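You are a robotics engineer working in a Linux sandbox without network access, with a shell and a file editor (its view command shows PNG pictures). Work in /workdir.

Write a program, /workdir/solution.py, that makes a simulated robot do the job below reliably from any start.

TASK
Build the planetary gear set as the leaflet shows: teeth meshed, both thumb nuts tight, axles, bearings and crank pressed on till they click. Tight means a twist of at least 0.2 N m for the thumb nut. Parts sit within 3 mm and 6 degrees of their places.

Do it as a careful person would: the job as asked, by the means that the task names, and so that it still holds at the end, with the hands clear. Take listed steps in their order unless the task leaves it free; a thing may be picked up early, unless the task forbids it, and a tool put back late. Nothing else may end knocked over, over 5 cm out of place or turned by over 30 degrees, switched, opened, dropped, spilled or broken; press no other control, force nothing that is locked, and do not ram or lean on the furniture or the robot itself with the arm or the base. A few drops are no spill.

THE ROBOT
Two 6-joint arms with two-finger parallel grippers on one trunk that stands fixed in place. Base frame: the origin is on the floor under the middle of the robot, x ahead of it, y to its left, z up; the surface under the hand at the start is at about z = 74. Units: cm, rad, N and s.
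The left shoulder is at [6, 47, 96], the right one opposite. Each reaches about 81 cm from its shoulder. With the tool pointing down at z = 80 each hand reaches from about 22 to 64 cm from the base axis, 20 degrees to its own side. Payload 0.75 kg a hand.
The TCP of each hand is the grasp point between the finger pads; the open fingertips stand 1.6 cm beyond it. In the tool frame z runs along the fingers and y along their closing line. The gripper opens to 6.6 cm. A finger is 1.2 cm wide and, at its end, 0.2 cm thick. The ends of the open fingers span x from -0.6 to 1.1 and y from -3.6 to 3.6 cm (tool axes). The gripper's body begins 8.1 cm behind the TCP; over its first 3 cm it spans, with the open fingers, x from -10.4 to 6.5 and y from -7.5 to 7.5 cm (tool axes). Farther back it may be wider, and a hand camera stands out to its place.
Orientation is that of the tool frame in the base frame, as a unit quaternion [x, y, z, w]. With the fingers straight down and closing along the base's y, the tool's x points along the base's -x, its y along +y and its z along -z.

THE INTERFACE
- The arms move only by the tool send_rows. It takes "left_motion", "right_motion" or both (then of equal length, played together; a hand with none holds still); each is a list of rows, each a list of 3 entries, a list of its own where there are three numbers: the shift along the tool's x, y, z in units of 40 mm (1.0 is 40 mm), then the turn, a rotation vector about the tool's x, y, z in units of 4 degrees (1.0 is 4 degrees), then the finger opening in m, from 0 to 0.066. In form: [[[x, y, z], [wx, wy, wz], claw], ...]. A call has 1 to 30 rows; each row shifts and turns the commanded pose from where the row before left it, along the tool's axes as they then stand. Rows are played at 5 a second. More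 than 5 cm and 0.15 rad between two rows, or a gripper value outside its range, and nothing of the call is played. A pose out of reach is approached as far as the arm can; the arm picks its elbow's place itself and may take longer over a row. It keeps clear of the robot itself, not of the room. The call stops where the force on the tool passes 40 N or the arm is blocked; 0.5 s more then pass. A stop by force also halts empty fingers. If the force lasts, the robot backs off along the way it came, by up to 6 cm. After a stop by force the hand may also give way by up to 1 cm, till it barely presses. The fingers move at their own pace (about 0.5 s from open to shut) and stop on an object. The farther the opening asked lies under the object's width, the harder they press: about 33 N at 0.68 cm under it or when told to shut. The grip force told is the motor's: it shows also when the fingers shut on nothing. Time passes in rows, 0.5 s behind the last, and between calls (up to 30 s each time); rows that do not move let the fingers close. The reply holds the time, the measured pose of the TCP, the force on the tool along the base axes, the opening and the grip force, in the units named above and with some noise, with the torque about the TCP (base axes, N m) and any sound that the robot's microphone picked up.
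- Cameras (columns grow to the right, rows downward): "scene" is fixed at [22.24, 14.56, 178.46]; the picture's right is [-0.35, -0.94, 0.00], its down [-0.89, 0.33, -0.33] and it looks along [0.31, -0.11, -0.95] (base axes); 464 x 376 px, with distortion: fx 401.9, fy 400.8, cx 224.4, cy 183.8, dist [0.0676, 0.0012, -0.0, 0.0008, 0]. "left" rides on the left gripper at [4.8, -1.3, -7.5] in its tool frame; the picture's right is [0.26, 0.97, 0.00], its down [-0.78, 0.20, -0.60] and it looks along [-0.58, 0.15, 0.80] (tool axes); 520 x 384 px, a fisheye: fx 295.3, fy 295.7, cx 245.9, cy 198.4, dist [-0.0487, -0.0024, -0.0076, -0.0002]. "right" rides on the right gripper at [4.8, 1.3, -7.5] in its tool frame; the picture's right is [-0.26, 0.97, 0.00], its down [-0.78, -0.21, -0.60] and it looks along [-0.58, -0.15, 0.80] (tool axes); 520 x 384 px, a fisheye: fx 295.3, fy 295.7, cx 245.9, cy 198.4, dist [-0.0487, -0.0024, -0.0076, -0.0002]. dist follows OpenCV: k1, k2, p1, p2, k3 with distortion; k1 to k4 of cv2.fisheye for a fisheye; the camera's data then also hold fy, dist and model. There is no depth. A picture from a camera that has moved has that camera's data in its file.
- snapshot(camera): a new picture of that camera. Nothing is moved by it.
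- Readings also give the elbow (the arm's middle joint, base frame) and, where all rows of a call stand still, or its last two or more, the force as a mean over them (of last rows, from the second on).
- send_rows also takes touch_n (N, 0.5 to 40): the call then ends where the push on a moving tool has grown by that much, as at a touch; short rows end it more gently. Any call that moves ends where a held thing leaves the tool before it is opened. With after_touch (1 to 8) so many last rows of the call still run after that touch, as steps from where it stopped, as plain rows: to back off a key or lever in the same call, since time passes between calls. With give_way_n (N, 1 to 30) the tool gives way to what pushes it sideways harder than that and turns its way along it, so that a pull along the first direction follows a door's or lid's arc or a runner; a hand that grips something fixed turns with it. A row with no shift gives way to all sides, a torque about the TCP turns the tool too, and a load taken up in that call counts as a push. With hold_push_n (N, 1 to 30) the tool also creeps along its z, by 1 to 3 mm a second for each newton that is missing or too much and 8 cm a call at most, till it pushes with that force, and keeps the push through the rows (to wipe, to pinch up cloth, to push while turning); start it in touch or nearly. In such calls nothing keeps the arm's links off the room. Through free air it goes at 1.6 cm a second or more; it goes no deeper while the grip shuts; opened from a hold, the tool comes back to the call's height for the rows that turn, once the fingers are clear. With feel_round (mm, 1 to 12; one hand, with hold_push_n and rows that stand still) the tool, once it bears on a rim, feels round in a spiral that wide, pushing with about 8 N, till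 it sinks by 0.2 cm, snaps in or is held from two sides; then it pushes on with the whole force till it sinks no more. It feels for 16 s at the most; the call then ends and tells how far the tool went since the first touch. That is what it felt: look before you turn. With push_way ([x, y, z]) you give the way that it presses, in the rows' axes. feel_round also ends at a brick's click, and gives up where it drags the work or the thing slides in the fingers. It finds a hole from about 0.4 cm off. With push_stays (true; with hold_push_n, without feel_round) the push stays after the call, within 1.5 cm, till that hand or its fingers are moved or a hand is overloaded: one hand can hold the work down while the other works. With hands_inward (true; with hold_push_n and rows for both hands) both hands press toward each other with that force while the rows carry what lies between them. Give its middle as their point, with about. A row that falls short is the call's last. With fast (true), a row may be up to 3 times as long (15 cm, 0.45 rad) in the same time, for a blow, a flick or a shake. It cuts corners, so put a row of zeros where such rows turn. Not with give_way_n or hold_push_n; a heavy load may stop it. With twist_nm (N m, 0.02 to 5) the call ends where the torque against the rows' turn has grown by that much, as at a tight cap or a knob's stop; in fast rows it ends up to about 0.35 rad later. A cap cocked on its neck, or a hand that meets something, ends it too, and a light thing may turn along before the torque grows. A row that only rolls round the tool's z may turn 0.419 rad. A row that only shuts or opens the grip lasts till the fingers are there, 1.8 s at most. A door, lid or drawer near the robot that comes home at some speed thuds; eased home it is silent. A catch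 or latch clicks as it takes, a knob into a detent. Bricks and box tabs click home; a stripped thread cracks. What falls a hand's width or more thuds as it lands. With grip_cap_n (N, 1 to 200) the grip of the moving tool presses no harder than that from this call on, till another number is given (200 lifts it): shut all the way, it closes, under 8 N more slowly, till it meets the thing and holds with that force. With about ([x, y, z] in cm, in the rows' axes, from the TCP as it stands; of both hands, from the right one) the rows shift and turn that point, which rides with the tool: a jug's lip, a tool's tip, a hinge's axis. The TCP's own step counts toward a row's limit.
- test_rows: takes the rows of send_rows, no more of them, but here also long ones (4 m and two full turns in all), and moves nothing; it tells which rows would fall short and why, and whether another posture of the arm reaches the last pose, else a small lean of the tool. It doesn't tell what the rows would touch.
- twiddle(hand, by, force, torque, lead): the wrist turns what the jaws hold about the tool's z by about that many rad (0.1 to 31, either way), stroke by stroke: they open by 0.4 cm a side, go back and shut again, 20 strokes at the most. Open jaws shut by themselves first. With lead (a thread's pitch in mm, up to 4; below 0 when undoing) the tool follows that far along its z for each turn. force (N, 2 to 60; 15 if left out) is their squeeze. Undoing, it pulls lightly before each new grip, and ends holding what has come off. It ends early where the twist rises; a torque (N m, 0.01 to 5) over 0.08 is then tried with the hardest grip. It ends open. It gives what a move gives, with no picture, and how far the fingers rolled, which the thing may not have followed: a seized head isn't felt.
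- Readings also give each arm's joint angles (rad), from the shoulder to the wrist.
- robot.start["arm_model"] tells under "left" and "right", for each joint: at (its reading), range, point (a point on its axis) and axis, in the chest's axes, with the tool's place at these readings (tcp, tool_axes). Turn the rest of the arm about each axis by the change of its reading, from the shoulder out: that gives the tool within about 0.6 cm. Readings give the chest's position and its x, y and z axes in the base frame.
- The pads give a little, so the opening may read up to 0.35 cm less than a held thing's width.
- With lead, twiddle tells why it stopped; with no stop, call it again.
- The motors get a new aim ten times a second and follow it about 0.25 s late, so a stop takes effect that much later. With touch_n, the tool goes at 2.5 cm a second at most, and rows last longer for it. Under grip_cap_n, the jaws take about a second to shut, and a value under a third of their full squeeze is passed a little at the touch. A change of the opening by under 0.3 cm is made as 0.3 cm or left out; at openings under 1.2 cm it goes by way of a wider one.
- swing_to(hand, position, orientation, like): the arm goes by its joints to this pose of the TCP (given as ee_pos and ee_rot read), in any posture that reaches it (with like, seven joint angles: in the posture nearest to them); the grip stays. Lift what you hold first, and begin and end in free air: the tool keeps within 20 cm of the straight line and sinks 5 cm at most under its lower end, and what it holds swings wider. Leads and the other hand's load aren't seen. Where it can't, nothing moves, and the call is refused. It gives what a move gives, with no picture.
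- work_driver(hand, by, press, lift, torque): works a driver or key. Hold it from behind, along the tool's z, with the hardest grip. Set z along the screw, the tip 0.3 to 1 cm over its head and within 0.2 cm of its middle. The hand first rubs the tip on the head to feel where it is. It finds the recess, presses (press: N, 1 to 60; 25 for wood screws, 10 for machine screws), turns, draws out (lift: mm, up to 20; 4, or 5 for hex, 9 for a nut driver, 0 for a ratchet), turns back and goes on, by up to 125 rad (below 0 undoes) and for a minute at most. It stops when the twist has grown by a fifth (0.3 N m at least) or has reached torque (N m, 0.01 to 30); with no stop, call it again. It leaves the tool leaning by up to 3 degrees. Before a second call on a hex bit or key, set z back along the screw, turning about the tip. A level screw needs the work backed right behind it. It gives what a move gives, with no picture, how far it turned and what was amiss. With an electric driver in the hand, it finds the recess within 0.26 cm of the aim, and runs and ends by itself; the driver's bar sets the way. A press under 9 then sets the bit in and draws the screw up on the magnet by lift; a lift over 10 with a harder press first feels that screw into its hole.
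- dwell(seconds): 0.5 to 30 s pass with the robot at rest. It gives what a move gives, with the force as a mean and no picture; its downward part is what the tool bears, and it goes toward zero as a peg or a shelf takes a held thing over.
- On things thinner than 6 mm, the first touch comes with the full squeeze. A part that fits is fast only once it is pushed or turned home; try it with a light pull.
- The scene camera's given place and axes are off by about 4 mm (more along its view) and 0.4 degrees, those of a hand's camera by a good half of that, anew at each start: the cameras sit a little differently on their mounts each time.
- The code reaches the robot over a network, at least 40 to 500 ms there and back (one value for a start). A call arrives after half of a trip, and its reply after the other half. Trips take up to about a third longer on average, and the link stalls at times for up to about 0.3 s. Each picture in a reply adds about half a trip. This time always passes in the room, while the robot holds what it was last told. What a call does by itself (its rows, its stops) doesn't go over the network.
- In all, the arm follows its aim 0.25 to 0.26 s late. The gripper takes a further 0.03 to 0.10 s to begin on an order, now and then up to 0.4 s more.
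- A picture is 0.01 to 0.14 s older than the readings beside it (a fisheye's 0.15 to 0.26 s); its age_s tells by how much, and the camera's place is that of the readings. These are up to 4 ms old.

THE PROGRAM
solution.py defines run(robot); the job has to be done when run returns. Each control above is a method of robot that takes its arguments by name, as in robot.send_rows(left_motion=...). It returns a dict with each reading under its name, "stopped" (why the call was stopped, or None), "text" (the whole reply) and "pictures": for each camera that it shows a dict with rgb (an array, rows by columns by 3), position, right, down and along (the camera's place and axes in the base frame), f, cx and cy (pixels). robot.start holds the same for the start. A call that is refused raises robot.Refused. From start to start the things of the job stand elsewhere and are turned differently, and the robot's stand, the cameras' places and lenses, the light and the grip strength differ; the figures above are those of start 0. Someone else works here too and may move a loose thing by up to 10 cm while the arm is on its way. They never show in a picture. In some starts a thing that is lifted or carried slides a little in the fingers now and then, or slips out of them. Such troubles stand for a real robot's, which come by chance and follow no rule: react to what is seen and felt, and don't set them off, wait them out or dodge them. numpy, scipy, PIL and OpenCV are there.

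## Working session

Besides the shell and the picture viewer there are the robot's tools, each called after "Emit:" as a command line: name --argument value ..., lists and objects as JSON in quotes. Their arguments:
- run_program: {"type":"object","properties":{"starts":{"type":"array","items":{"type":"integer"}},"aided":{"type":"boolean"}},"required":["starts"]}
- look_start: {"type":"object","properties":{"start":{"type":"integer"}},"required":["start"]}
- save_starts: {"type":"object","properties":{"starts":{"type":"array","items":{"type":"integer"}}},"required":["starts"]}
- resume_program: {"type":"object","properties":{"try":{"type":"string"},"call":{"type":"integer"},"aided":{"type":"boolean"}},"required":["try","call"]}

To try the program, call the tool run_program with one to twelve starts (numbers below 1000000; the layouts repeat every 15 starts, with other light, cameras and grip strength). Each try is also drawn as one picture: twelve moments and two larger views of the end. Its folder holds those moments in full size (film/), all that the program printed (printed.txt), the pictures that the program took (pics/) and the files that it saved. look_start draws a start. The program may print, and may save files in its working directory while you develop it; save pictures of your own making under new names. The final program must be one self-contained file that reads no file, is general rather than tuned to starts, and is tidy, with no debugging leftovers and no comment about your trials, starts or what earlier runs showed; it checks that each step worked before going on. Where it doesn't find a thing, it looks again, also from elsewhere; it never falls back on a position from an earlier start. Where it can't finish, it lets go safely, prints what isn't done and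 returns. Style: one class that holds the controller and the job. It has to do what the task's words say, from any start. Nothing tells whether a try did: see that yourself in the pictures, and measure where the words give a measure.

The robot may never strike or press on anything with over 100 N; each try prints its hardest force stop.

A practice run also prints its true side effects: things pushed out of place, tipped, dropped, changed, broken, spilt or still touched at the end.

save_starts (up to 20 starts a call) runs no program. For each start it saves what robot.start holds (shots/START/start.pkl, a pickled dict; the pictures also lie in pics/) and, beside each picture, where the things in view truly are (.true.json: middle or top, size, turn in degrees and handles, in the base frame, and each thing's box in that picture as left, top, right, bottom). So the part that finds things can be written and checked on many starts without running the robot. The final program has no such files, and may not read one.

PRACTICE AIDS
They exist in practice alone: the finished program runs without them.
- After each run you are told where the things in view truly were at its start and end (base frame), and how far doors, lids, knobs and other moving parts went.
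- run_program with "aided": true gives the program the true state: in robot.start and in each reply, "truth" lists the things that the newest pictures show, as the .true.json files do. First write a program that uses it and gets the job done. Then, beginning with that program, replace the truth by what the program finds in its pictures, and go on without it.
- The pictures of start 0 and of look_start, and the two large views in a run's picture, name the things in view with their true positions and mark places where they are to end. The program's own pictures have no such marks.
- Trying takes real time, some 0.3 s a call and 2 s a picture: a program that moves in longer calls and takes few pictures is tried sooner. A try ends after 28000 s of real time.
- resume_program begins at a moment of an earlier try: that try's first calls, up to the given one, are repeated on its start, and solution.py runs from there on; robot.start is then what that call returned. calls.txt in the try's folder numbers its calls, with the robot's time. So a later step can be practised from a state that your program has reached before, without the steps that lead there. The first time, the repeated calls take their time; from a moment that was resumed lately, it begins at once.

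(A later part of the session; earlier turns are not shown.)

```bash
cd /workdir && cat src/b_shapes.py
```

```text
# ---------------------------------------------------------------- the parts

def circle(radius, x=0.0, y=0.0, count=36):
    angle = np.arange(count) * 2 * np.pi / count
    return np.c_[x + radius * np.cos(angle), y + radius * np.sin(angle)]


def polygon(corners, spacing):
    corners = np.asarray(corners, float)
    sides = zip(corners, np.roll(corners, -1, axis=0))
    return np.vstack([np.linspace(a, b, max(1, round(np.linalg.norm(b - a) / spacing)), endpoint=False)
                      for a, b in sides])


def rectangle(half_x, half_y, spacing):
    return polygon([[half_x, half_y], [-half_x, half_y], [-half_x, -half_y], [half_x, -half_y]], spacing)


def toothed(count, flank, spacing):
    """A gear's outline with a tooth on the x axis; flank lists (radius, half width) from root to tip."""
    flank = np.asarray(flank, float)
    tooth = np.vstack([flank * [1, -1], flank[::-1]])
    return polygon(np.vstack([tooth @ rot_z(2 * np.pi * k / count)[:2, :2].T for k in range(count)]), spacing)


def shape(colour, solids, marks=()):
    """A part as the cameras see it, standing on z = 0.

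    Solids are prisms (outlines, bottom, top) of one colour. Marks are level outlines
    (points, height, colour) with that colour on their left.
    """
    return {"colour": colour, "solids": solids, "marks": list(marks),
            "radius": max(np.linalg.norm(lines[0], axis=1).max() for lines, _, _ in solids),
            "height": max(top for _, _, top in solids)}


PLATE_TOP = 1.8
POST_TOP = 7.8
SHAFT_TOP = 8.7
# The foot of the crank's peg in the crank's frame.
PEG = np.array([1.8, 0.0, 1.6])
# How far the plate may seem to have moved between two looks (a covariance).
PLATE_DOUBT = np.diag(np.square([0.3, 0.3, 0.15, 0.01, 0.01, 0.02]))
PLATE_CORNERS = np.array([[9.8, 7.2], [-9.8, 7.2], [-9.8, -7.2], [9.8, -7.2]])
# The plate follows a post that is pulled as a trailer of this length does.
TRAIL = 24.0
POSTS = np.array([[8.0, 0.0, 0.0], [-8.0, 0.0, 0.0]])
AXLES = np.array([[3.6, 0.0, 0.0], [-3.6, 0.0, 0.0], [0.0, 3.6, 0.0], [0.0, -3.6, 0.0]])
# The leaflet's steps: each part, where its foot sits on the plate, and the height at which it starts onto that seat.
STEPS = [("bearing", 1.2 * UP, PLATE_TOP), *[("axle", at + 0.6 * UP, PLATE_TOP) for at in AXLES],
         ("ring", PLATE_TOP * UP, PLATE_TOP), *[("planet", at + 1.9 * UP, 4.8) for at in AXLES],
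         ("sun", 1.3 * UP, 1.9), *[("sleeve", at + PLATE_TOP * UP, POST_TOP) for at in POSTS],
         ("bridge", 5.2 * UP, POST_TOP), ("bearing", 5.6 * UP, SHAFT_TOP),
         *[("nut", at + 6.2 * UP, POST_TOP) for at in POSTS], ("collar", 6.3 * UP, SHAFT_TOP),
         ("crank", 7.5 * UP, SHAFT_TOP), ("knob", 9.1 * UP, 9.9)]
# The parts that click home: the opening of the fingertips that press on them, and the height of the face they press.
PRESSED = {"bearing": (1.35, 0.7), "axle": (0.0, 1.32), "crank": (0.0, 1.6), "knob": (0.0, 2.8)}
# How far above its seat a part may stand that only needs to be pressed or screwed home.
PLAY = {"bearing": 0.8, "axle": 0.9, "crank": 0.9, "knob": 0.8, "nut": 1.2}
# How far above its seat a nut starts onto its thread, and how far it sinks for each rad.
THREAD, LEAD = 0.75, 0.125 / (2 * np.pi)
# The twist (N m), beyond the wrist's own friction, at which a nut is safely tighter than asked.
TIGHT = 0.3
# The parts that are told by their colour, the large ones first; axles and bearings are found by their rack.
KIT = {"plate": 1, "ring": 1, "bridge": 1, "sun": 1, "crank": 1, "planet": 4, "knob": 1, "collar": 1, "nut": 2,
       "sleeve": 2}
# The parts that are put aside when they come nearer than CLEAR to the plate's way.
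SMALL = ("crank", "knob", "collar", "nut", "sleeve")
CLEAR = 1.6
# Where the parts stand in their rack, whose x runs along the row of axles.
RACK = {"axle": [[x, 0.0, 0.2] for x in (6.3, 2.1, -2.1, -6.3)], "sun": [[-4.8, -4.6, 0.8]],
        "bearing": [[1.2, -4.6, 2.2], [6.2, -4.6, 2.2]]}
# How far above its foot each part is taken, and its width there.
GRIPS = {"bearing": (0.4, 2.2), "axle": (1.9, 0.8), "ring": (0.5, 1.3), "planet": (1.7, 1.8), "sun": (2.25, 1.8),
         "sleeve": (1.9, 1.8), "bridge": (0.35, 3.2), "nut": (0.3, 2.75), "collar": (0.45, 1.55),
         "crank": (0.55, 5.25), "knob": (1.7, 1.5), "post": (3.3, 0.8)}
TOOTH_PITCH = {"ring": np.pi / 18, "planet": np.pi / 6, "sun": np.pi / 6, "nut": np.pi / 5}
# The parts that keep some play on the plate, so that they can't tell where it is.
PLAYING = ("ring", "planet", "sun", "nut", "knob")
# The angles (degrees) by which a part's axis may lean where it has come to rest, besides upright.
LEANS = {"axle": (95,), "sleeve": (90,), "knob": (90,), "collar": (90,), "nut": (90, 180), "bearing": (25, 90),
         "planet": (126,), "sun": (32, 106), "crank": (30, 55)}
# The room that a part takes up, as rounded blocks: x, y, half length, half width, rounding, top.
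BULKS = {"plate": [(0, 0, 9.8, 7.2, 0, PLATE_TOP), (8, 0, 0, 0, 0.4, POST_TOP), (-8, 0, 0, 0, 0.4, POST_TOP)],
         "bridge": [(0, 0, 9.4, 1.6, 0, 1.0)], "rack": [(0, -2.3, 8.5, 4.5, 0, 1.4)],
         "axle": [(0, 0, 0, 0, 0.65, 1.45), (0, 0, 0, 0, 0.4, 4.2)],
         "planet": [(0, 0, 0, 0, 2.0, 1.1), (0, 0, 0, 0, 0.9, 2.6)],
         "sun": [(0, 0, 0, 0, 2.0, 1.9), (0, 0, 0, 0, 0.9, 2.9), (0, 0, 0, 0, 0.4, 7.4)]}
PINION = toothed(12, [[1.44, .21], [1.8, .14], [2.0, .04]], 0.16)
SEAL = [(circle(0.94), 0.7, "dark"), (circle(0.6, count=20)[::-1], 0.7, "dark")]
AXLE_CORE = [([circle(0.37, count=16)], 0.05, 4.15), ([circle(0.62, count=24)], 1.2, 1.32)]
SHAPES = {
    "plate": shape("grey", [([rectangle(9.8, 7.2, 0.45)], 0.4, PLATE_TOP)]),
    "post": shape("any", [([circle(0.4, count=16)], PLATE_TOP, POST_TOP - 0.1)]),
    "shaft": shape("any", [([circle(0.4, count=16)], 2.9, 7.3)]),
    "bearing": shape(None, [([circle(1.1)], 0, 0.7)], SEAL),
    "axle": shape(None, [([circle(0.4, count=16)], 0, 4.2), ([circle(0.65, count=24)], 1.2, 1.32)],
                  [(circle(0.65, count=24), 1.32, "steel"), (circle(0.39, count=16), 4.12, "steel")]),
    "set axle": shape(None, [([circle(0.4, count=16)], 0, 4.2), ([circle(0.65, count=24)], 1.2, 1.32)],
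                      [(circle(0.65, count=24), 1.32, "any"), (circle(0.37, count=16), 4.16, "any")]),
    "lying axle": shape("steel", AXLE_CORE),
    "lying set axle": shape("white", AXLE_CORE),
    "held axle": shape("any", [([circle(0.4, count=24)], 0.05, 1.5), ([circle(0.65, count=32)], 1.2, 1.32)],
                       [(circle(0.33, count=16), 4.2, "any")]),
    "ring": shape("blue", [([circle(6.6, count=120), toothed(36, [[5.72, .27], [5.2, .03]], 0.3)[::-1]], 0, 1.4)]),
    "planet": shape("yellow", [([PINION], 0, 1.1), ([circle(0.89)], 1.1, 2.6)],
                    [(circle(0.42, count=20), 2.6, "dark")]),
    "sun": shape("red", [([PINION], 1.0, 1.9), ([circle(0.9)], 1.9, 2.9)]),
    "sleeve": shape("white", [([circle(0.9)], 0.08, 3.36)], [(circle(0.44, count=20), 3.36, "dark")]),
    "bridge": shape("orange", [([rectangle(9.4, 1.6, 0.4)], 0, 1.0)],
                    [(circle(0.445, x, 0, 14), 1.0, "dark") for x, _, _ in POSTS]),
    "nut": shape("dark", [([circle(np.tile([1.41, 1.36, 1.32, 1.32, 1.36], 10), count=50)], 0.5, 1.4)],
                 [(circle(0.63, count=20)[::-1], 1.35, "dark")]),
    "collar": shape("green", [([circle(0.78)], 0, 1.05)], [(circle(0.42, count=20), 1.05, "dark")]),
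    "crank": shape("green", [([circle(2.61, count=60)], 0.3, 1.6)]),
    "knob": shape("purple", [([circle(0.7)], 0.05, 1.3), ([circle(0.77)], 1.3, 2.55), ([circle(0.6)], 2.55, 2.8)]),
}


def new_part(kind, frame):
    return SimpleNamespace(kind=kind, frame=frame, held=None,
                           seated=False, built=False, lost=False, strayed=False, fast=False)


def blocks_of(part):
    rows = BULKS.get(part.kind) or [(0, 0, 0, 0, SHAPES[part.kind]["radius"], SHAPES[part.kind]["height"])]
    return [(inverse(part.frame @ upright(x, y, top)), [half_x, half_y], rounding)
            for x, y, half_x, half_y, rounding, top in rows]


def clearance(points, parts):
    """How far points stay from the table and from parts; a gap above them counts fourfold."""
    least = 4 * (points[:, 2].min() - TABLE)
    for part in parts:
        for to_top, half, rounding in blocks_of(part):
            local = apply(to_top, points)
            beside = np.linalg.norm(np.maximum(np.abs(local[:, :2]) - half, 0), axis=1) - rounding
            least = min(least, np.maximum(beside, 4 * local[:, 2]).min())
    return least


def room(kind, frame, parts):
    """How far a part's outline at a frame stays from those of other parts."""
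    line = SHAPES[kind]["solids"][0][0][0]
    points = apply(frame, np.c_[np.vstack([line, 0.5 * line, [[0, 0]]]), np.zeros(2 * len(line) + 1)])
    return min([99.0] + [np.linalg.norm(np.maximum(np.abs(apply(to_top, points)[:, :2]) - half, 0), axis=1).min()
                         - rounding for part in parts for to_top, half, rounding in blocks_of(part)[:1]])


def outline_on_table(part):
    """Points round the room that a part takes up, and how far it reaches beyond them."""
    to_top, half, rounding = blocks_of(part)[0]
    line = rectangle(*half, 2.0) if any(half) else np.zeros((1, 2))
    return apply(inverse(to_top), np.c_[line, np.zeros(len(line))])[:, :2], rounding


def plate_points(states, points):
    """Where points of the plate are at each of its states (x, y, yaw), all as complex numbers."""
    return (states[..., :1] + 1j * states[..., 1:2]) + np.exp(1j * states[..., 2:]) * (points[:, 0] + 1j * points[:, 1])


def plate_gap(states, part):
    """How far the plate stays from a part, over the states along the second last axis."""
    points, rounding = outline_on_table(part)
    local = (points @ [1, 1j] - (states[..., :1] + 1j * states[..., 1:2])) * np.exp(-1j * states[..., 2:])
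    beyond = np.abs([local.real, local.imag]).T - PLATE_CORNERS[0]
    return (np.linalg.norm(np.maximum(beyond, 0), axis=-1) + np.minimum(beyond.max(axis=-1), 0)).T.min(axis=(-1, -2)) - rounding


def pulled(states, side, goal):
    """The plate's states on its way while the post on one side (1 or -1) is pulled straight to a goal."""
    arm = side * POSTS[0, 0]
    yaw = states[:, 2]
    post = states[:, 0] + 1j * states[:, 1] + arm * np.exp(1j * yaw)
    step, way = (goal - post) / 6, []
    for _ in range(6):
        post, yaw = post + step, yaw + side * (step * np.exp(-1j * yaw)).imag / TRAIL
        middle = post - arm * np.exp(1j * yaw)
        way.append(np.c_[middle.real, middle.imag, yaw])
    return np.stack(way, axis=1)


def holds_of(kind, tilt, off_middle):
    """The ways to hold a part with the fingers at a tilt to its axis, as its pose in the tool frame."""
    spots, height = [(0, 0)], GRIPS[kind][0] + 0.3 * abs(np.sin(tilt))
    if kind == "ring":
        spots = [(0, 5.9), (0, -5.9)]
    elif kind == "post":
        spots = [(1.6 * np.sin(tilt), 0)]
    elif kind == "bridge" and off_middle:
        spots = [(x, 0) for x in (0, 3, -3)]
    elif abs(tilt) > np.radians(41):
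        spots = [(min(0.2 * GRIPS[kind][1], 0.4) * np.sin(tilt), 0)]
    elif kind == "nut":
        spots = [(-TIPS[0], 0)]
    return [inverse(hand_pose([x, y, height], 0, tilt)) for x, y in spots]


def nearest_turn(part, frame, standing):
    """A part's frame, turned about its own axis as near to another frame as leaves it the same to the fingers."""
    own = levelled(part.frame) if standing else part.frame
    yaw = yaw_of(inverse(own) @ frame)
    return own @ upright(0, 0, 0, yaw - wrap(yaw, np.pi) if part.kind == "bridge" else yaw)


def surface_of(kind):
    """The corners of a part's solids."""
    return np.vstack([np.c_[lines[0], np.full(len(lines[0]), z)]
                      for lines, *ends in SHAPES[kind]["solids"] for z in ends])


def attitudes(kind):
    """The axes with which a part may come to rest."""
    if kind == "bridge":
        return [rot_z(yaw) for yaw in np.radians(np.arange(0, 180, 4))]
    phases = [rot_z(TOOTH_PITCH[kind] * k / 3) for k in range(3)] if kind in TOOTH_PITCH else [np.eye(3)]
    return phases + [rot_z(yaw) @ rot_y(np.radians(lean)) for lean in LEANS.get(kind, ())
                     for yaw in np.radians(np.arange(0, 360 if lean < 180 else 36, 12))]


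def ground(places, parts):
    """The height of what a thing would lie on at each of the places."""
    heights = np.full(len(places), TABLE)
    for part in parts:
        for to_top, half, rounding in blocks_of(part):
            local = apply(to_top, np.c_[places, np.zeros(len(places))])
            inside = np.linalg.norm(np.maximum(np.abs(local[:, :2]) - half, 0), axis=1) <= rounding
            if max(*half, rounding) > 1.5:
                heights[inside] = np.maximum(heights[inside], inverse(to_top)[2, 3])
    return heights


def resting(kind, frame):
    """A part's frame, lowered or raised till the part touches the table."""
    if lean_of(frame) < 4:
        return raised(frame, TABLE - frame[2, 3])
    return raised(frame, TABLE - apply(frame, surface_of(kind))[:, 2].min())


def yaws_of(kind):
    """The turns about its axis that leave a part the same to the fingers."""
    return [0, np.pi] if kind == "bridge" else np.radians(np.arange(0, 360, 10))


def finger_sections(opening, side):
    """The corners of one finger's cross-sections from its end to its root, in the tool frame."""
    sections = [(0.0, -0.2, 0.82, 0.1), (2.5, -1.1, 1.3, 1.35), (5.0, -2.1, 2.0, 2.55), (5.8, -2.4, 2.85, 2.85),
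                (6.6, -2.7, 3.1, 3.0), (7.5, -2.6, 2.6, 3.0), (9.3, -2.1, 2.1, 3.0)]
    return np.array([[[x, side * (opening / 2 + y), 1.6 - depth]
                      for x, y in ((back, .1 * depth), (front, .1 * depth), (front, outer), (back, outer))]
                     for depth, back, front, outer in sections])


def hand_points(hand, opening):
    """Points all over the fingers, the gripper's body and its camera, in the tool frame."""
    points = []
    for side in (1, -1):
        sections = finger_sections(opening, side)
        rings = np.concatenate([np.linspace(sections, np.roll(sections, 1, axis=1), 4, endpoint=False)[k]
                                for k in range(4)], axis=1)
        points.append(np.linspace(rings[:-1], rings[1:], 3, endpoint=False).reshape(-1, 3))
    points.append([[x, y, -7.8] for x in (-2.5, 0, 2.5) for y in np.arange(-7.5, 7.6, 1.5)])
    points.append([[x, 1.3 * MIRROR[hand] + y, z] for x, z in ((4, -8), (5, -7.4), (6.4, -8.6)) for y in (-1, 0, 1)])
    points.append([[x, y, -10.5] for x in (-5, -8, -10.5) for y in (-2.5, 0, 2.5)])
    return np.vstack(points)


def finger_outline(hand):
    """Points and tangents on the edges of the open fingers' ends, in the tool frame."""
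    points, tangents = [], []
    for side in (1, -1):
        near = side == MIRROR[hand]
        back, front = np.array([-0.2, -0.008, 1.616]), np.array([0.82, -0.008, 1.616])
        edges = [([1.18, 1.09, -0.384], front + [0, 0.136 * near, 0], 12), (front, back, 7),
                 (back, [-1.275, 0.294, -1.384], 14)]
        for start, end, count in edges:
            line = (np.linspace(start, end, count + 4)[2:-2] + [0, OPEN / 2, 0]) * [1, side, 1]
            points.append(line)
            tangents.append(np.tile(side * (line[1] - line[0]), (count, 1)))
    return np.vstack(points), np.vstack(tangents)
```

```bash
cd /workdir && cat src/g_job.py
```

```text
    # ------------------------------------------------------------ mounting

    def built(self, kind):
        return [part for part in self.parts if part.kind == kind and part.built]

    def fitting_yaws(self, kind, seat):
        """The turns on the plate at which a part fits; a gear's teeth must face the gaps of those that are there."""
        if kind not in ("planet", "sun"):
            return np.array(yaws_of(kind))
        phases = []
        for other in self.built("ring" if kind == "planet" else "planet"):
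            frame = self.on_plate(other.frame)
            toward = np.angle((seat[:2] - frame[:2, 3]) @ [1, 1j])
            phases.append(toward + 3 * (yaw_of(frame) + np.pi / 36 - toward) if kind == "planet"
                          else 2 * toward - yaw_of(frame) - np.pi / 12)
        self.trace("phases", np.degrees(wrap(np.array(phases), np.pi / 6)))
        return (np.angle(np.exp(12j * np.array(phases)).sum()) + 2 * np.pi * np.arange(12)) / 12

    def lying_place(self, hand, part, goal):
        """A free place on which to lay a toppled part so that it can be turned up from there, the hold, and its merit."""
        lean = np.radians(lean_of(part.frame) if 80 < lean_of(part.frame) < 130 else 90)
        places = [resting(part.kind, place @ upright(0, 0, 0, azimuth) @ pose(np.zeros(3), rot_y(lean)))
                  for place in self.free_places(hand, part)[:9:8] for azimuth in np.radians(np.arange(0, 360, 30))]
        return max(((place, *self.two_holds((hand, hand), part, place, goal)) for place in places),
                   key=lambda option: option[2])

    def turn_up(self, part):
        """Takes a toppled part a step nearer to standing on the table."""
        hand = min(SHOULDER, key=lambda hand: apart(part.frame[:3, 3], SHOULDER[hand]) - 4 * MIRROR[hand])
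        goals = self.free_places(hand, part)[:25:8]
        goal, held, merit = max(((goal, *self.best_hold(hand, part, goal)) for goal in goals), key=lambda option: option[2])
        self.trace("turn up", part.kind, merit)
        if merit < 0.5:
            goal, held, merit = self.lying_place(hand, part, goal)
        self.take(hand, part, held)
        self.set_down(hand, part, goal)

    def fetch(self, part, goal):
        """Gets a part into the right hand; the left hand first passes over one that lies beyond it."""
        for _ in range(6):
            if self.carried:
                return
            if lean_of(part.frame) > TOPPLED:
                self.turn_up(part)
                continue
            held, merit = self.best_hold("right", part, goal)
            self.trace("fetch", part.kind, merit)
            if merit > 3 or (held is not None and apart(part.frame[:3, 3], SHOULDER["right"]) < apart(part.frame[:3, 3], SHOULDER["left"])):
                self.take("right", part, held)
                continue
            place, held, merit = self.passing_place(part, goal)
            self.trace("pass", part.kind, merit)
            if place is not None:
                self.take("left", part, held)
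                self.set_down("left", part, place)
            elif part.kind == "bridge":
                self.draw_nearer("left", part)
        if not self.carried:
            raise RuntimeError(f"the {part.kind} is out of reach")

    def hover(self, part, seat, height):
        """Holds a part at a height over its seat and measures it there with the plate."""
        hand, doubt = "right", PLATE_DOUBT
        self.level_plate()
        tool = self.planned_pose(hand, part, part.held, self.plate.frame @ pose(seat), LEAVING, self.fitting_yaws(part.kind, seat))
        tool = raised(tool, height - seat[2])
        beside = [shifted(tool, (5 * tool[:3, 0] + aside * tool[:3, 1]) * [1, 1, 0]) for aside in (6, -6)]
        for stand in [self.within_reach(hand, stand) for stand in beside] if part.kind == "bridge" else [tool]:
            self.travel(hand, stand)
            view = self.look(hand)
            part.frame = view["tool"] @ part.held
            doubt = self.measure_plate(view, doubt) + PLATE_DOUBT / 100
        self.spot_held(view, part)
        part.held = inverse(view["tool"]) @ part.frame
        for other in self.built({"planet": "ring", "sun": "planet"}.get(part.kind)):
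            self.spot(view, other, 0.2 if other.kind == "ring" else 0.1, 4, rise=0.02)

    def lay_ring(self, part, seat):
        """Lowers the ring between the posts and the axles onto the plate, and slides it to the middle."""
        hand = "right"
        for height in (POST_TOP + 1.2, PLATE_TOP + 1.0):
            self.hover(part, seat, height)
        place, point = apply(self.plate.frame, seat), part.held[:3, 3]
        self.come_down(hand, place, point)
        sag = self.sag[hand]
        self.push(hand, 3, point)
        for _ in range(8):
            miss = place - apply(self.tool(hand), point)
            self.trace("lay", 10 * miss, self.reply[hand + "_force"])
            if np.hypot(*miss[:2]) < 0.08 and (miss[2] > -0.06 or self.load(hand) > 3):
                break
            self.nudge(hand, np.r_[miss[:2], -0.08 * (self.load(hand) < 3)], 0, point, 0.008)
        self.sag[hand] = sag

    def insert(self, part, seat, mouth):
        """Starts a held part into its mouth and runs it down."""
        hand, kind = "right", part.kind
        over = {"sun": 4.0, "bridge": SHAFT_TOP}.get(kind, mouth) + 1.2
        wiggle = 0.01 if kind == "bridge" else 0.03
        for _ in range(3):
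            self.hover(part, seat, over)
            held, point, yaw = part.held, part.held[:3, 3], yaw_of(self.on_plate(part.frame))
            keyed = kind in ("planet", "sun", "bridge")
            line = self.plate.frame @ upright(*seat[:2], 0, yaw + keyed * min(wrap(self.fitting_yaws(kind, seat) - yaw), key=abs))
            if keyed or lean_of(self.on_plate(part.frame)) > 2.5:
                self.go(hand, line @ pose((mouth + (1.9 if kind == "bridge" else 0.8)) * UP) @ inverse(held), pace=1)
            if kind == "bridge":
                self.come_down(hand, apply(line, (SHAFT_TOP + 0.2) * UP), point)
            end = {"bearing": seat[2] - np.clip(point[2] - 1.85, 0.1, 0.5), "nut": mouth - 0.8}.get(kind, seat[2])
            shallow = mouth - end < 0.7
            depth = min(0.2, mouth - end) if shallow else 0.4 if kind in ("sun", "bridge") else 0.3
            entered = self.rub_in(hand, held, line @ pose(mouth * UP), depth, 3 if kind == "bridge" else 4, wiggle)
            self.trace("entered", kind, entered)
            if entered and (shallow or self.slide_down(hand, point, apply(line, end * UP)[2], 1.3 * wiggle) < (0.9 if kind in PRESSED else 0.4)):
                return
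            self.push(hand, 0, point)
            self.go(hand, raised(self.tool(hand), apply(line, over * UP)[2] - apply(self.tool(hand), point)[2]),
                    pace=0.6, free=False)
        raise Mishap(f"the {kind} doesn't go onto its seat")

    def regrip(self, nut, foot):
        """Opens the fingers round a nut, rolls back, looks where it is, and grips it anew; tells whether they have it."""
        hand, point = "right", nut.held[2, 3] * UP
        self.grip(hand, 3.8)
        self.roll(hand, -2.4 - self.joints(hand)[5])
        nut.frame = self.plate.frame @ pose(foot)
        if self.spot(self.look(hand), nut, 0.4, 16, rise=0.12):
            self.put_plate(shifted(self.plate.frame, (nut.frame[:3, 3] - apply(self.plate.frame, foot)) * [1, 1, 0]))
        for _ in range(3):
            miss = apply(self.plate.frame, foot + 0.05 * UP) - apply(self.tool(hand), point)
            if np.hypot(*miss[:2]) > 0.12 or abs(miss[2]) > 0.25:
                self.nudge(hand, miss, 0, point)
        return abs(self.grip(hand, 0) - GRIPS["nut"][1]) < 0.5

    def screw_down(self, nut, seat):
        """Runs a held nut down its post in strokes of the wrist, and pulls it tight."""
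        hand, point, turned, frictions = "right", nut.held[2, 3] * UP, 0.0, [0.04]
        self.carried = None
        for stroke in range(16):
            start = self.joints(hand)[5]
            stopped = self.roll(hand, 2.4 - start, pace=0.3, twist_nm=0.15)["stopped"]
            turned += self.joints(hand)[5] - start
            self.trace("stroke", turned, self.on_plate(self.tool(hand) @ pose(point))[:3, 3] * 10, self.reply[hand + "_force"], 100 * self.reply[hand + "_ft_torque"][2])
            nut.fast = bool(stopped) and self.tighten(point, TIGHT + max(np.median(frictions), 0.03))
            if nut.fast:
                break
            frictions.append(self.reply[hand + "_ft_torque"][2])
            if stroke == 0 or stopped:
                self.push(hand, 0, point)
            if not self.regrip(nut, seat + max(THREAD - LEAD * turned, 0) * UP):
                break

    def tighten(self, point, twist):
        """Turns a nut on in small steps, pressing the plate down so that it stays; tells whether it got tight."""
        hand, twists = "right", [0.0]
        self.push(hand, 14, point)
        for _ in range(10):
            twists.append(self.roll(hand, 0.05, rest=2)[hand + "_ft_torque"][2])
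            self.trace("tight", 100 * self.reply[hand + "_ft_torque"][2], self.reply[hand + "_force"])
            if np.mean(twists[-2:]) > twist:
                self.push(hand, 0, point)
                return True
        return False

    def press_on(self, part, seat, most):
        """Presses a part that stands in its mouth home with upright fingertips; an axle is pressed on its flange."""
        hand, (opening, height) = "right", PRESSED[part.kind]
        self.level_plate()
        face, over = seat + height * UP, SHAPES[part.kind]["height"] - height + 1.5
        yaws = [0, np.pi] if part.kind == "bearing" and self.built("bridge") else None
        tool = self.planned_pose(hand, part, inverse(hand_pose([0, 0, height + 0.5], 0)), self.plate.frame @ pose(seat),
                                 0, yaws, TABLE + face[2] + over + 0.5)
        self.travel(hand, raised(tool, over), 2.0 if part.kind == "axle" else opening)
        self.measure_plate(self.look(hand))
        self.go(hand, shifted(tool, apply(self.plate.frame, face + 1.2 * UP) - apply(tool, TIPS)), pace=0.7)
        self.come_down(hand, apply(self.plate.frame, face + 0.4 * UP))
        if part.kind == "axle":
            self.grip(hand, opening)
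        self.press_home(hand, most)
        self.trace("pressed", 10 * (self.tips(hand) - apply(self.plate.frame, face)), self.opening(hand))
        if part.kind == "axle":
            self.grip(hand, 2.0)
        self.go(hand, self.within_reach(hand, raised(self.tool(hand), over + 0.5)), pace=1, free=False)
        part.frame = self.plate.frame @ upright(*seat, yaw_of(self.on_plate(part.frame)))

    def inspect(self, part, seat):
        """Looks at a part on its seat; tells whether it shows there."""
        hand, place = "right", apply(self.plate.frame, seat)
        height = max(place[2] + SHAPES[part.kind]["height"] + 2.5, 85)
        for turned in (0, 0.6, -0.6):
            self.travel(hand, self.outlook(hand, place, height, turned), OPEN, height)
            view = self.look(hand)
            part.frame = self.plate.frame @ upright(*seat, yaw_of(self.on_plate(part.frame)))
            self.measure_plate(view)
            part.frame = self.plate.frame @ upright(*seat, yaw_of(self.on_plate(part.frame)))
            if self.spot(view, part, 0.3 if part.kind == "ring" else 0.04, 6, rise=0.05 if part.kind == "ring" else 0.4):
                self.trace("OFF", part.kind, 10 * (self.on_plate(part.frame)[:3, 3] - seat))
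                return True
        return False

    def find_peg(self, crank):
        """Gives the foot of the crank's peg on the plate, as seen from its own side."""
        hand, top = "right", apply(crank.frame, PEG[2] * UP)
        azimuth = facing = bearing(hand, top)
        for attempt in range(4):
            self.travel(hand, hand_pose(top + 2 * UP - 5 * heading(azimuth), azimuth))
            view = self.look(hand)
            self.measure_plate(view)
            angle, score = peg_turn(view, crank.frame)
            self.trace("peg", np.degrees(wrap(angle)), score)
            crank.frame = crank.frame @ upright(0, 0, 0, angle)
            if attempt and abs(wrap(angle)) < 0.15:
                return apply(self.on_plate(crank.frame), PEG)
            azimuth = facing + np.clip(wrap(yaw_of(crank.frame) + np.pi - facing), -1.7, 1.7) + 0.2 * attempt
        raise RuntimeError("the crank's peg isn't to be seen")

    def sits(self, part, seat, above):
        """Whether a part that isn't held stands over its seat, no more than so much above it."""
        frame = self.on_plate(part.frame)
        return (part is not self.carried and lean_of(frame) < 10 and frame[2, 3] < seat[2] + above
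                and apart(frame[:3, 3], seat) < (0.22 if part.kind == "ring" else 0.4))

    def put_on(self, part, seat, mouth):
        """Fetches a part and puts it onto its seat, as far as that goes with it in the fingers."""
        hand, kind = "right", part.kind
        lowest = seat + (kind == "bearing") * 0.6 * UP
        self.fetch(part, self.plate.frame @ pose(lowest))
        self.clicked = False
        if kind == "ring":
            self.lay_ring(part, seat)
        else:
            self.insert(part, lowest, mouth)
        if kind == "nut":
            self.screw_down(part, seat)
        elif kind in PRESSED and kind != "bearing":
            self.press_home(hand, 17, part.held[:3, 3])
        elif kind in ("sun", "collar"):
            self.push(hand, 5, part.held[:3, 3])
            self.push(hand, 0, part.held[:3, 3])
        self.release(hand, part)
        part.frame = self.plate.frame @ upright(*seat, yaw_of(self.on_plate(part.frame)))

    def install(self, part, seat, mouth):
        """Brings a part onto its seat from wherever it is, makes it fast there, and checks it."""
        kind, before = part.kind, self.reply
        if self.site_fault(self.plate_state()) > 1.5 and not self.built("ring"):
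            self.bring_plate_near()
        if not part.fast and not self.sits(part, seat, PLAY.get(kind, 0.45)):
            self.put_on(part, seat, mouth)
        elif kind == "nut" and not part.fast:
            self.grasp("right", part, holds_of(kind, 0.0, False)[0])
            self.screw_down(part, seat)
            self.release("right", part)
        part.seated = True
        for most in (33, 40):
            if kind in PRESSED and not self.clicked:
                self.press_on(part, seat, most)
        if kind in PRESSED and not self.clicked:
            part.lost = True
            raise Mishap(f"the {kind} hasn't clicked")
        touched = self.reply is not before
        if kind != "axle" and touched:
            self.insist(self.inspect(part, seat), part)
        if not self.sits(part, seat, PLAY[kind] if kind in PRESSED else 0.45) or (kind == "nut" and not part.fast):
            part.lost = True
            raise Mishap(f"the {kind} isn't home")
        at = np.r_[self.on_plate(part.frame)[:2, 3], seat[2]] if kind == "ring" else seat
        part.frame, part.built = self.plate.frame @ upright(*at, yaw_of(self.on_plate(part.frame))), True
```

```bash
cd /workdir && cat src/h_top.py
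```

```text
    # ------------------------------------------------------------ the job

    def find_plate(self):
        """Looks for the plate where it was, and then all over the table; gives the view that shows it."""
        hand = "right"
        for place, turned in [(self.plate.frame[:3, 3], turned) for turned in (0, 0.5, -0.5)] + [
                (np.array([x, -y, TABLE]), 0) for x, y in OUTLOOKS]:
            self.travel(hand, self.outlook(hand, place, 91, turned))
            view = self.look(hand)
            if self.trace_plate(view):
                self.spot_plate(view)
                self.level_plate()
                self.plate.lost = False
                return view
        raise RuntimeError("the base plate is nowhere to be seen")

    def sockets(self, kind):
        """The places at which a part's foot may be in or on a seat of the plate or a place of the rack."""
        feet = [apply(self.plate.frame, np.r_[seat[:2], z]) for other, seat, mouth in STEPS if other == kind
                for z in np.arange(seat[2], mouth + 0.1, 0.25)]
        return np.array(feet + [apply(self.loose("rack")[0].frame, at) for at in RACK.get(kind, ())])

    def locate(self, part, views, place, reach):
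        """Seeks a part round a place in several views, in any attitude; gives the best frame and its merit."""
        kind, colour = part.kind, SHAPES[part.kind]["colour"]
        known = [other for other in self.others(part) if not other.lost]
        alike = [(SHAPES["post"], self.plate.frame @ pose(post)) for post in POSTS]
        alike += [(SHAPES["shaft"], other.frame) for other in known if other.kind == "sun"]
        alike += [(SHAPES[other.kind], other.frame) for other in known if other.kind not in ("plate", "rack")
                  and SHAPES[other.kind]["colour"] in (set(VIVID) & {colour} or (None, "white", "dark"))]
        for view in views:
            masked = view["blind"].copy()
            for other in alike:
                paint(view, *other, masked)
            view["masked"] = cv2.dilate(masked, np.ones((7, 7), np.uint8))
        steps = np.arange(-reach, reach, 0.25)
        grid = np.stack(np.meshgrid(steps, steps), axis=-1).reshape(-1, 2) + place[:2]
        grid = grid[(apart(grid, place) < reach) & (grid[:, 0] > self.front) & (grid[:, 0] < BENCH[1, 0])]
        grid, options, fits = np.c_[grid, ground(grid, known)], [], []
        for axes in attitudes(kind):
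            lying = resting(kind, pose(-axes[:, 2] * SHAPES[kind]["height"] / 2, axes))
            feet = grid + lying[:3, 3] - TABLE * UP
            options += likely_frames(views, lambda frame: self.form_of(kind, frame), axes,
                                     np.vstack([feet, self.sockets(kind)]) if lean_of(lying) < 4 else feet)
        for _, frame in sorted(options, key=lambda option: 0.01 * apart(option[1][:3, 3], place) - option[0])[:12]:
            standing = lean_of(frame) < 4
            unlikely = 0.01 * apart(frame[:3, 3], place) + (0 if standing else 0.15 if part.held is None else 0.02)
            for lean in (0.005, 0.2) if standing else (0.02, 0.15):
                doubt = part_doubt(frame, 0.3, 0.12 + lean, lean, TOOTH_PITCH.get(kind, 0.1 if kind == "bridge" else EXACT))
                share, fit = fit_views(views, self.form_of(kind, frame), frame, doubt)
                if lean_of(inverse(frame) @ fit) < 30:
                    fits.append((fit, share - 0.3 * lean - unlikely))
        self.debug = fits, options
        return max(fits, key=lambda fit: fit[1], default=(None, 0.0))

    def look_round(self, part, place, height):
        """Three views of a place from different sides, with the nearer hand's fingertips as near to a height as may be."""
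        hand, views = min(SHOULDER, key=lambda hand: apart(place, SHOULDER[hand]) - 4 * MIRROR[hand]), []
        points = hand_points(hand, OPEN)
        for turned in (0, 0.7, -0.7):
            tools = [self.outlook(hand, place, level, turned) for level in np.arange(height, 92)]
            tool = next((tool for tool in tools if clearance(apply(tool, points), self.others(part)) > 1), tools[-1])
            self.travel(hand, self.within_reach(hand, tool), OPEN)
            views.append(self.look(hand))
        return views

    def find(self, part):
        """Looks for a lost part where it was and then all over the table; what seems to be it is checked from near."""
        if self.working:
            self.rise(self.working, self.tips(self.working)[2] + 2, pace=1)
        form, last = SHAPES[part.kind], part.frame[:3, 3]
        spots = [np.array([x, side * y, TABLE]) for x, y in OUTLOOKS for side in (1, -1)]
        for place in [np.r_[last[:2], TABLE + 1], *sorted(spots, key=lambda spot: apart(spot, last))]:
            frame, merit = self.locate(part, self.look_round(part, place, 89), place, 13)
            self.trace("sought", part.kind, place, merit)
            if merit > 0.3:
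                middle = apply(frame, form["height"] / 2 * UP)
                top = apply(frame, surface_of(part.kind))[:, 2].max()
                height = min(top + 3.5 + form["radius"] + 2 * (part.kind == "sun"), 89)
                frame, merit = self.locate(part, self.look_round(part, middle, height), middle, 2.5)
                self.trace("checked", part.kind, merit, *([] if frame is None else [frame[:3, 3], frame[:3, 2] * 10]))
                if merit > (0.42 if part.kind == "axle" else 0.55):
                    part.frame = levelled(frame) if lean_of(frame) < 7 else frame
                    part.lost, part.seated, part.strayed = False, False, True
                    return
        raise RuntimeError(f"the {part.kind} is nowhere to be seen")

    def put_down(self):
        hand, part = self.working, self.carried
        places = self.free_places(hand, part)[:60:6]
        self.set_down(hand, part, max(places, key=lambda place: min(self.best_pose(hand, part, part.held, place, LEAVING)[1], 3)))

    def persist(self, action, part, *arguments):
        """Does something with a part, and begins anew after each mishap."""
        for _ in range(8):
            try:
                if self.plate.lost:
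                    self.find_plate()
                elif self.carried:
                    self.put_down()
                if part.lost:
                    self.find(part)
                return action(part, *arguments)
            except Mishap as mishap:
                print(f"Trying again: {mishap}.")
                self.trace("MISHAP", str(mishap))
        raise RuntimeError(f"the {part.kind} can't be handled")

    def do_step(self, kind, seat, mouth):
        if kind == "knob":
            seat = self.persist(self.find_peg, self.built("crank")[0])
        part = min(self.loose(kind), key=lambda part: apart(part.frame[:3, 3], SHOULDER["right"]))
        self.clicked = False
        self.persist(self.install, part, seat, mouth)

    def let_go(self):
        """Puts down what is still held and takes the hand clear."""
        hand, part = self.working, self.carried
        try:
            if part:
                self.put_down()
        except (Mishap, RuntimeError, self.robot.Refused) as trouble:
            print(f"The {part.kind} can't be put on the table: {trouble}.")
        try:
            if self.carried:
                self.release(hand, part)
            self.park()
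        except (Mishap, RuntimeError, self.robot.Refused) as trouble:
            print(f"The hand can't be taken clear: {trouble}.")

    def build(self):
        """Does the job, or as much of it as can be done."""
        steps = list(STEPS)
        try:
            self.set_up()
            self.bring_plate_near()
            while steps:
                self.do_step(*steps[0])
                steps.pop(0)
        except (Mishap, RuntimeError, self.robot.Refused) as trouble:
            print(f"Stopping: {trouble}.")
        self.let_go()
        print("Not mounted: " + ", ".join(kind for kind, _, _ in steps) + "." if steps else "The gear set is built.")


def run(robot):
    GearSetBuilder(robot).build()
```

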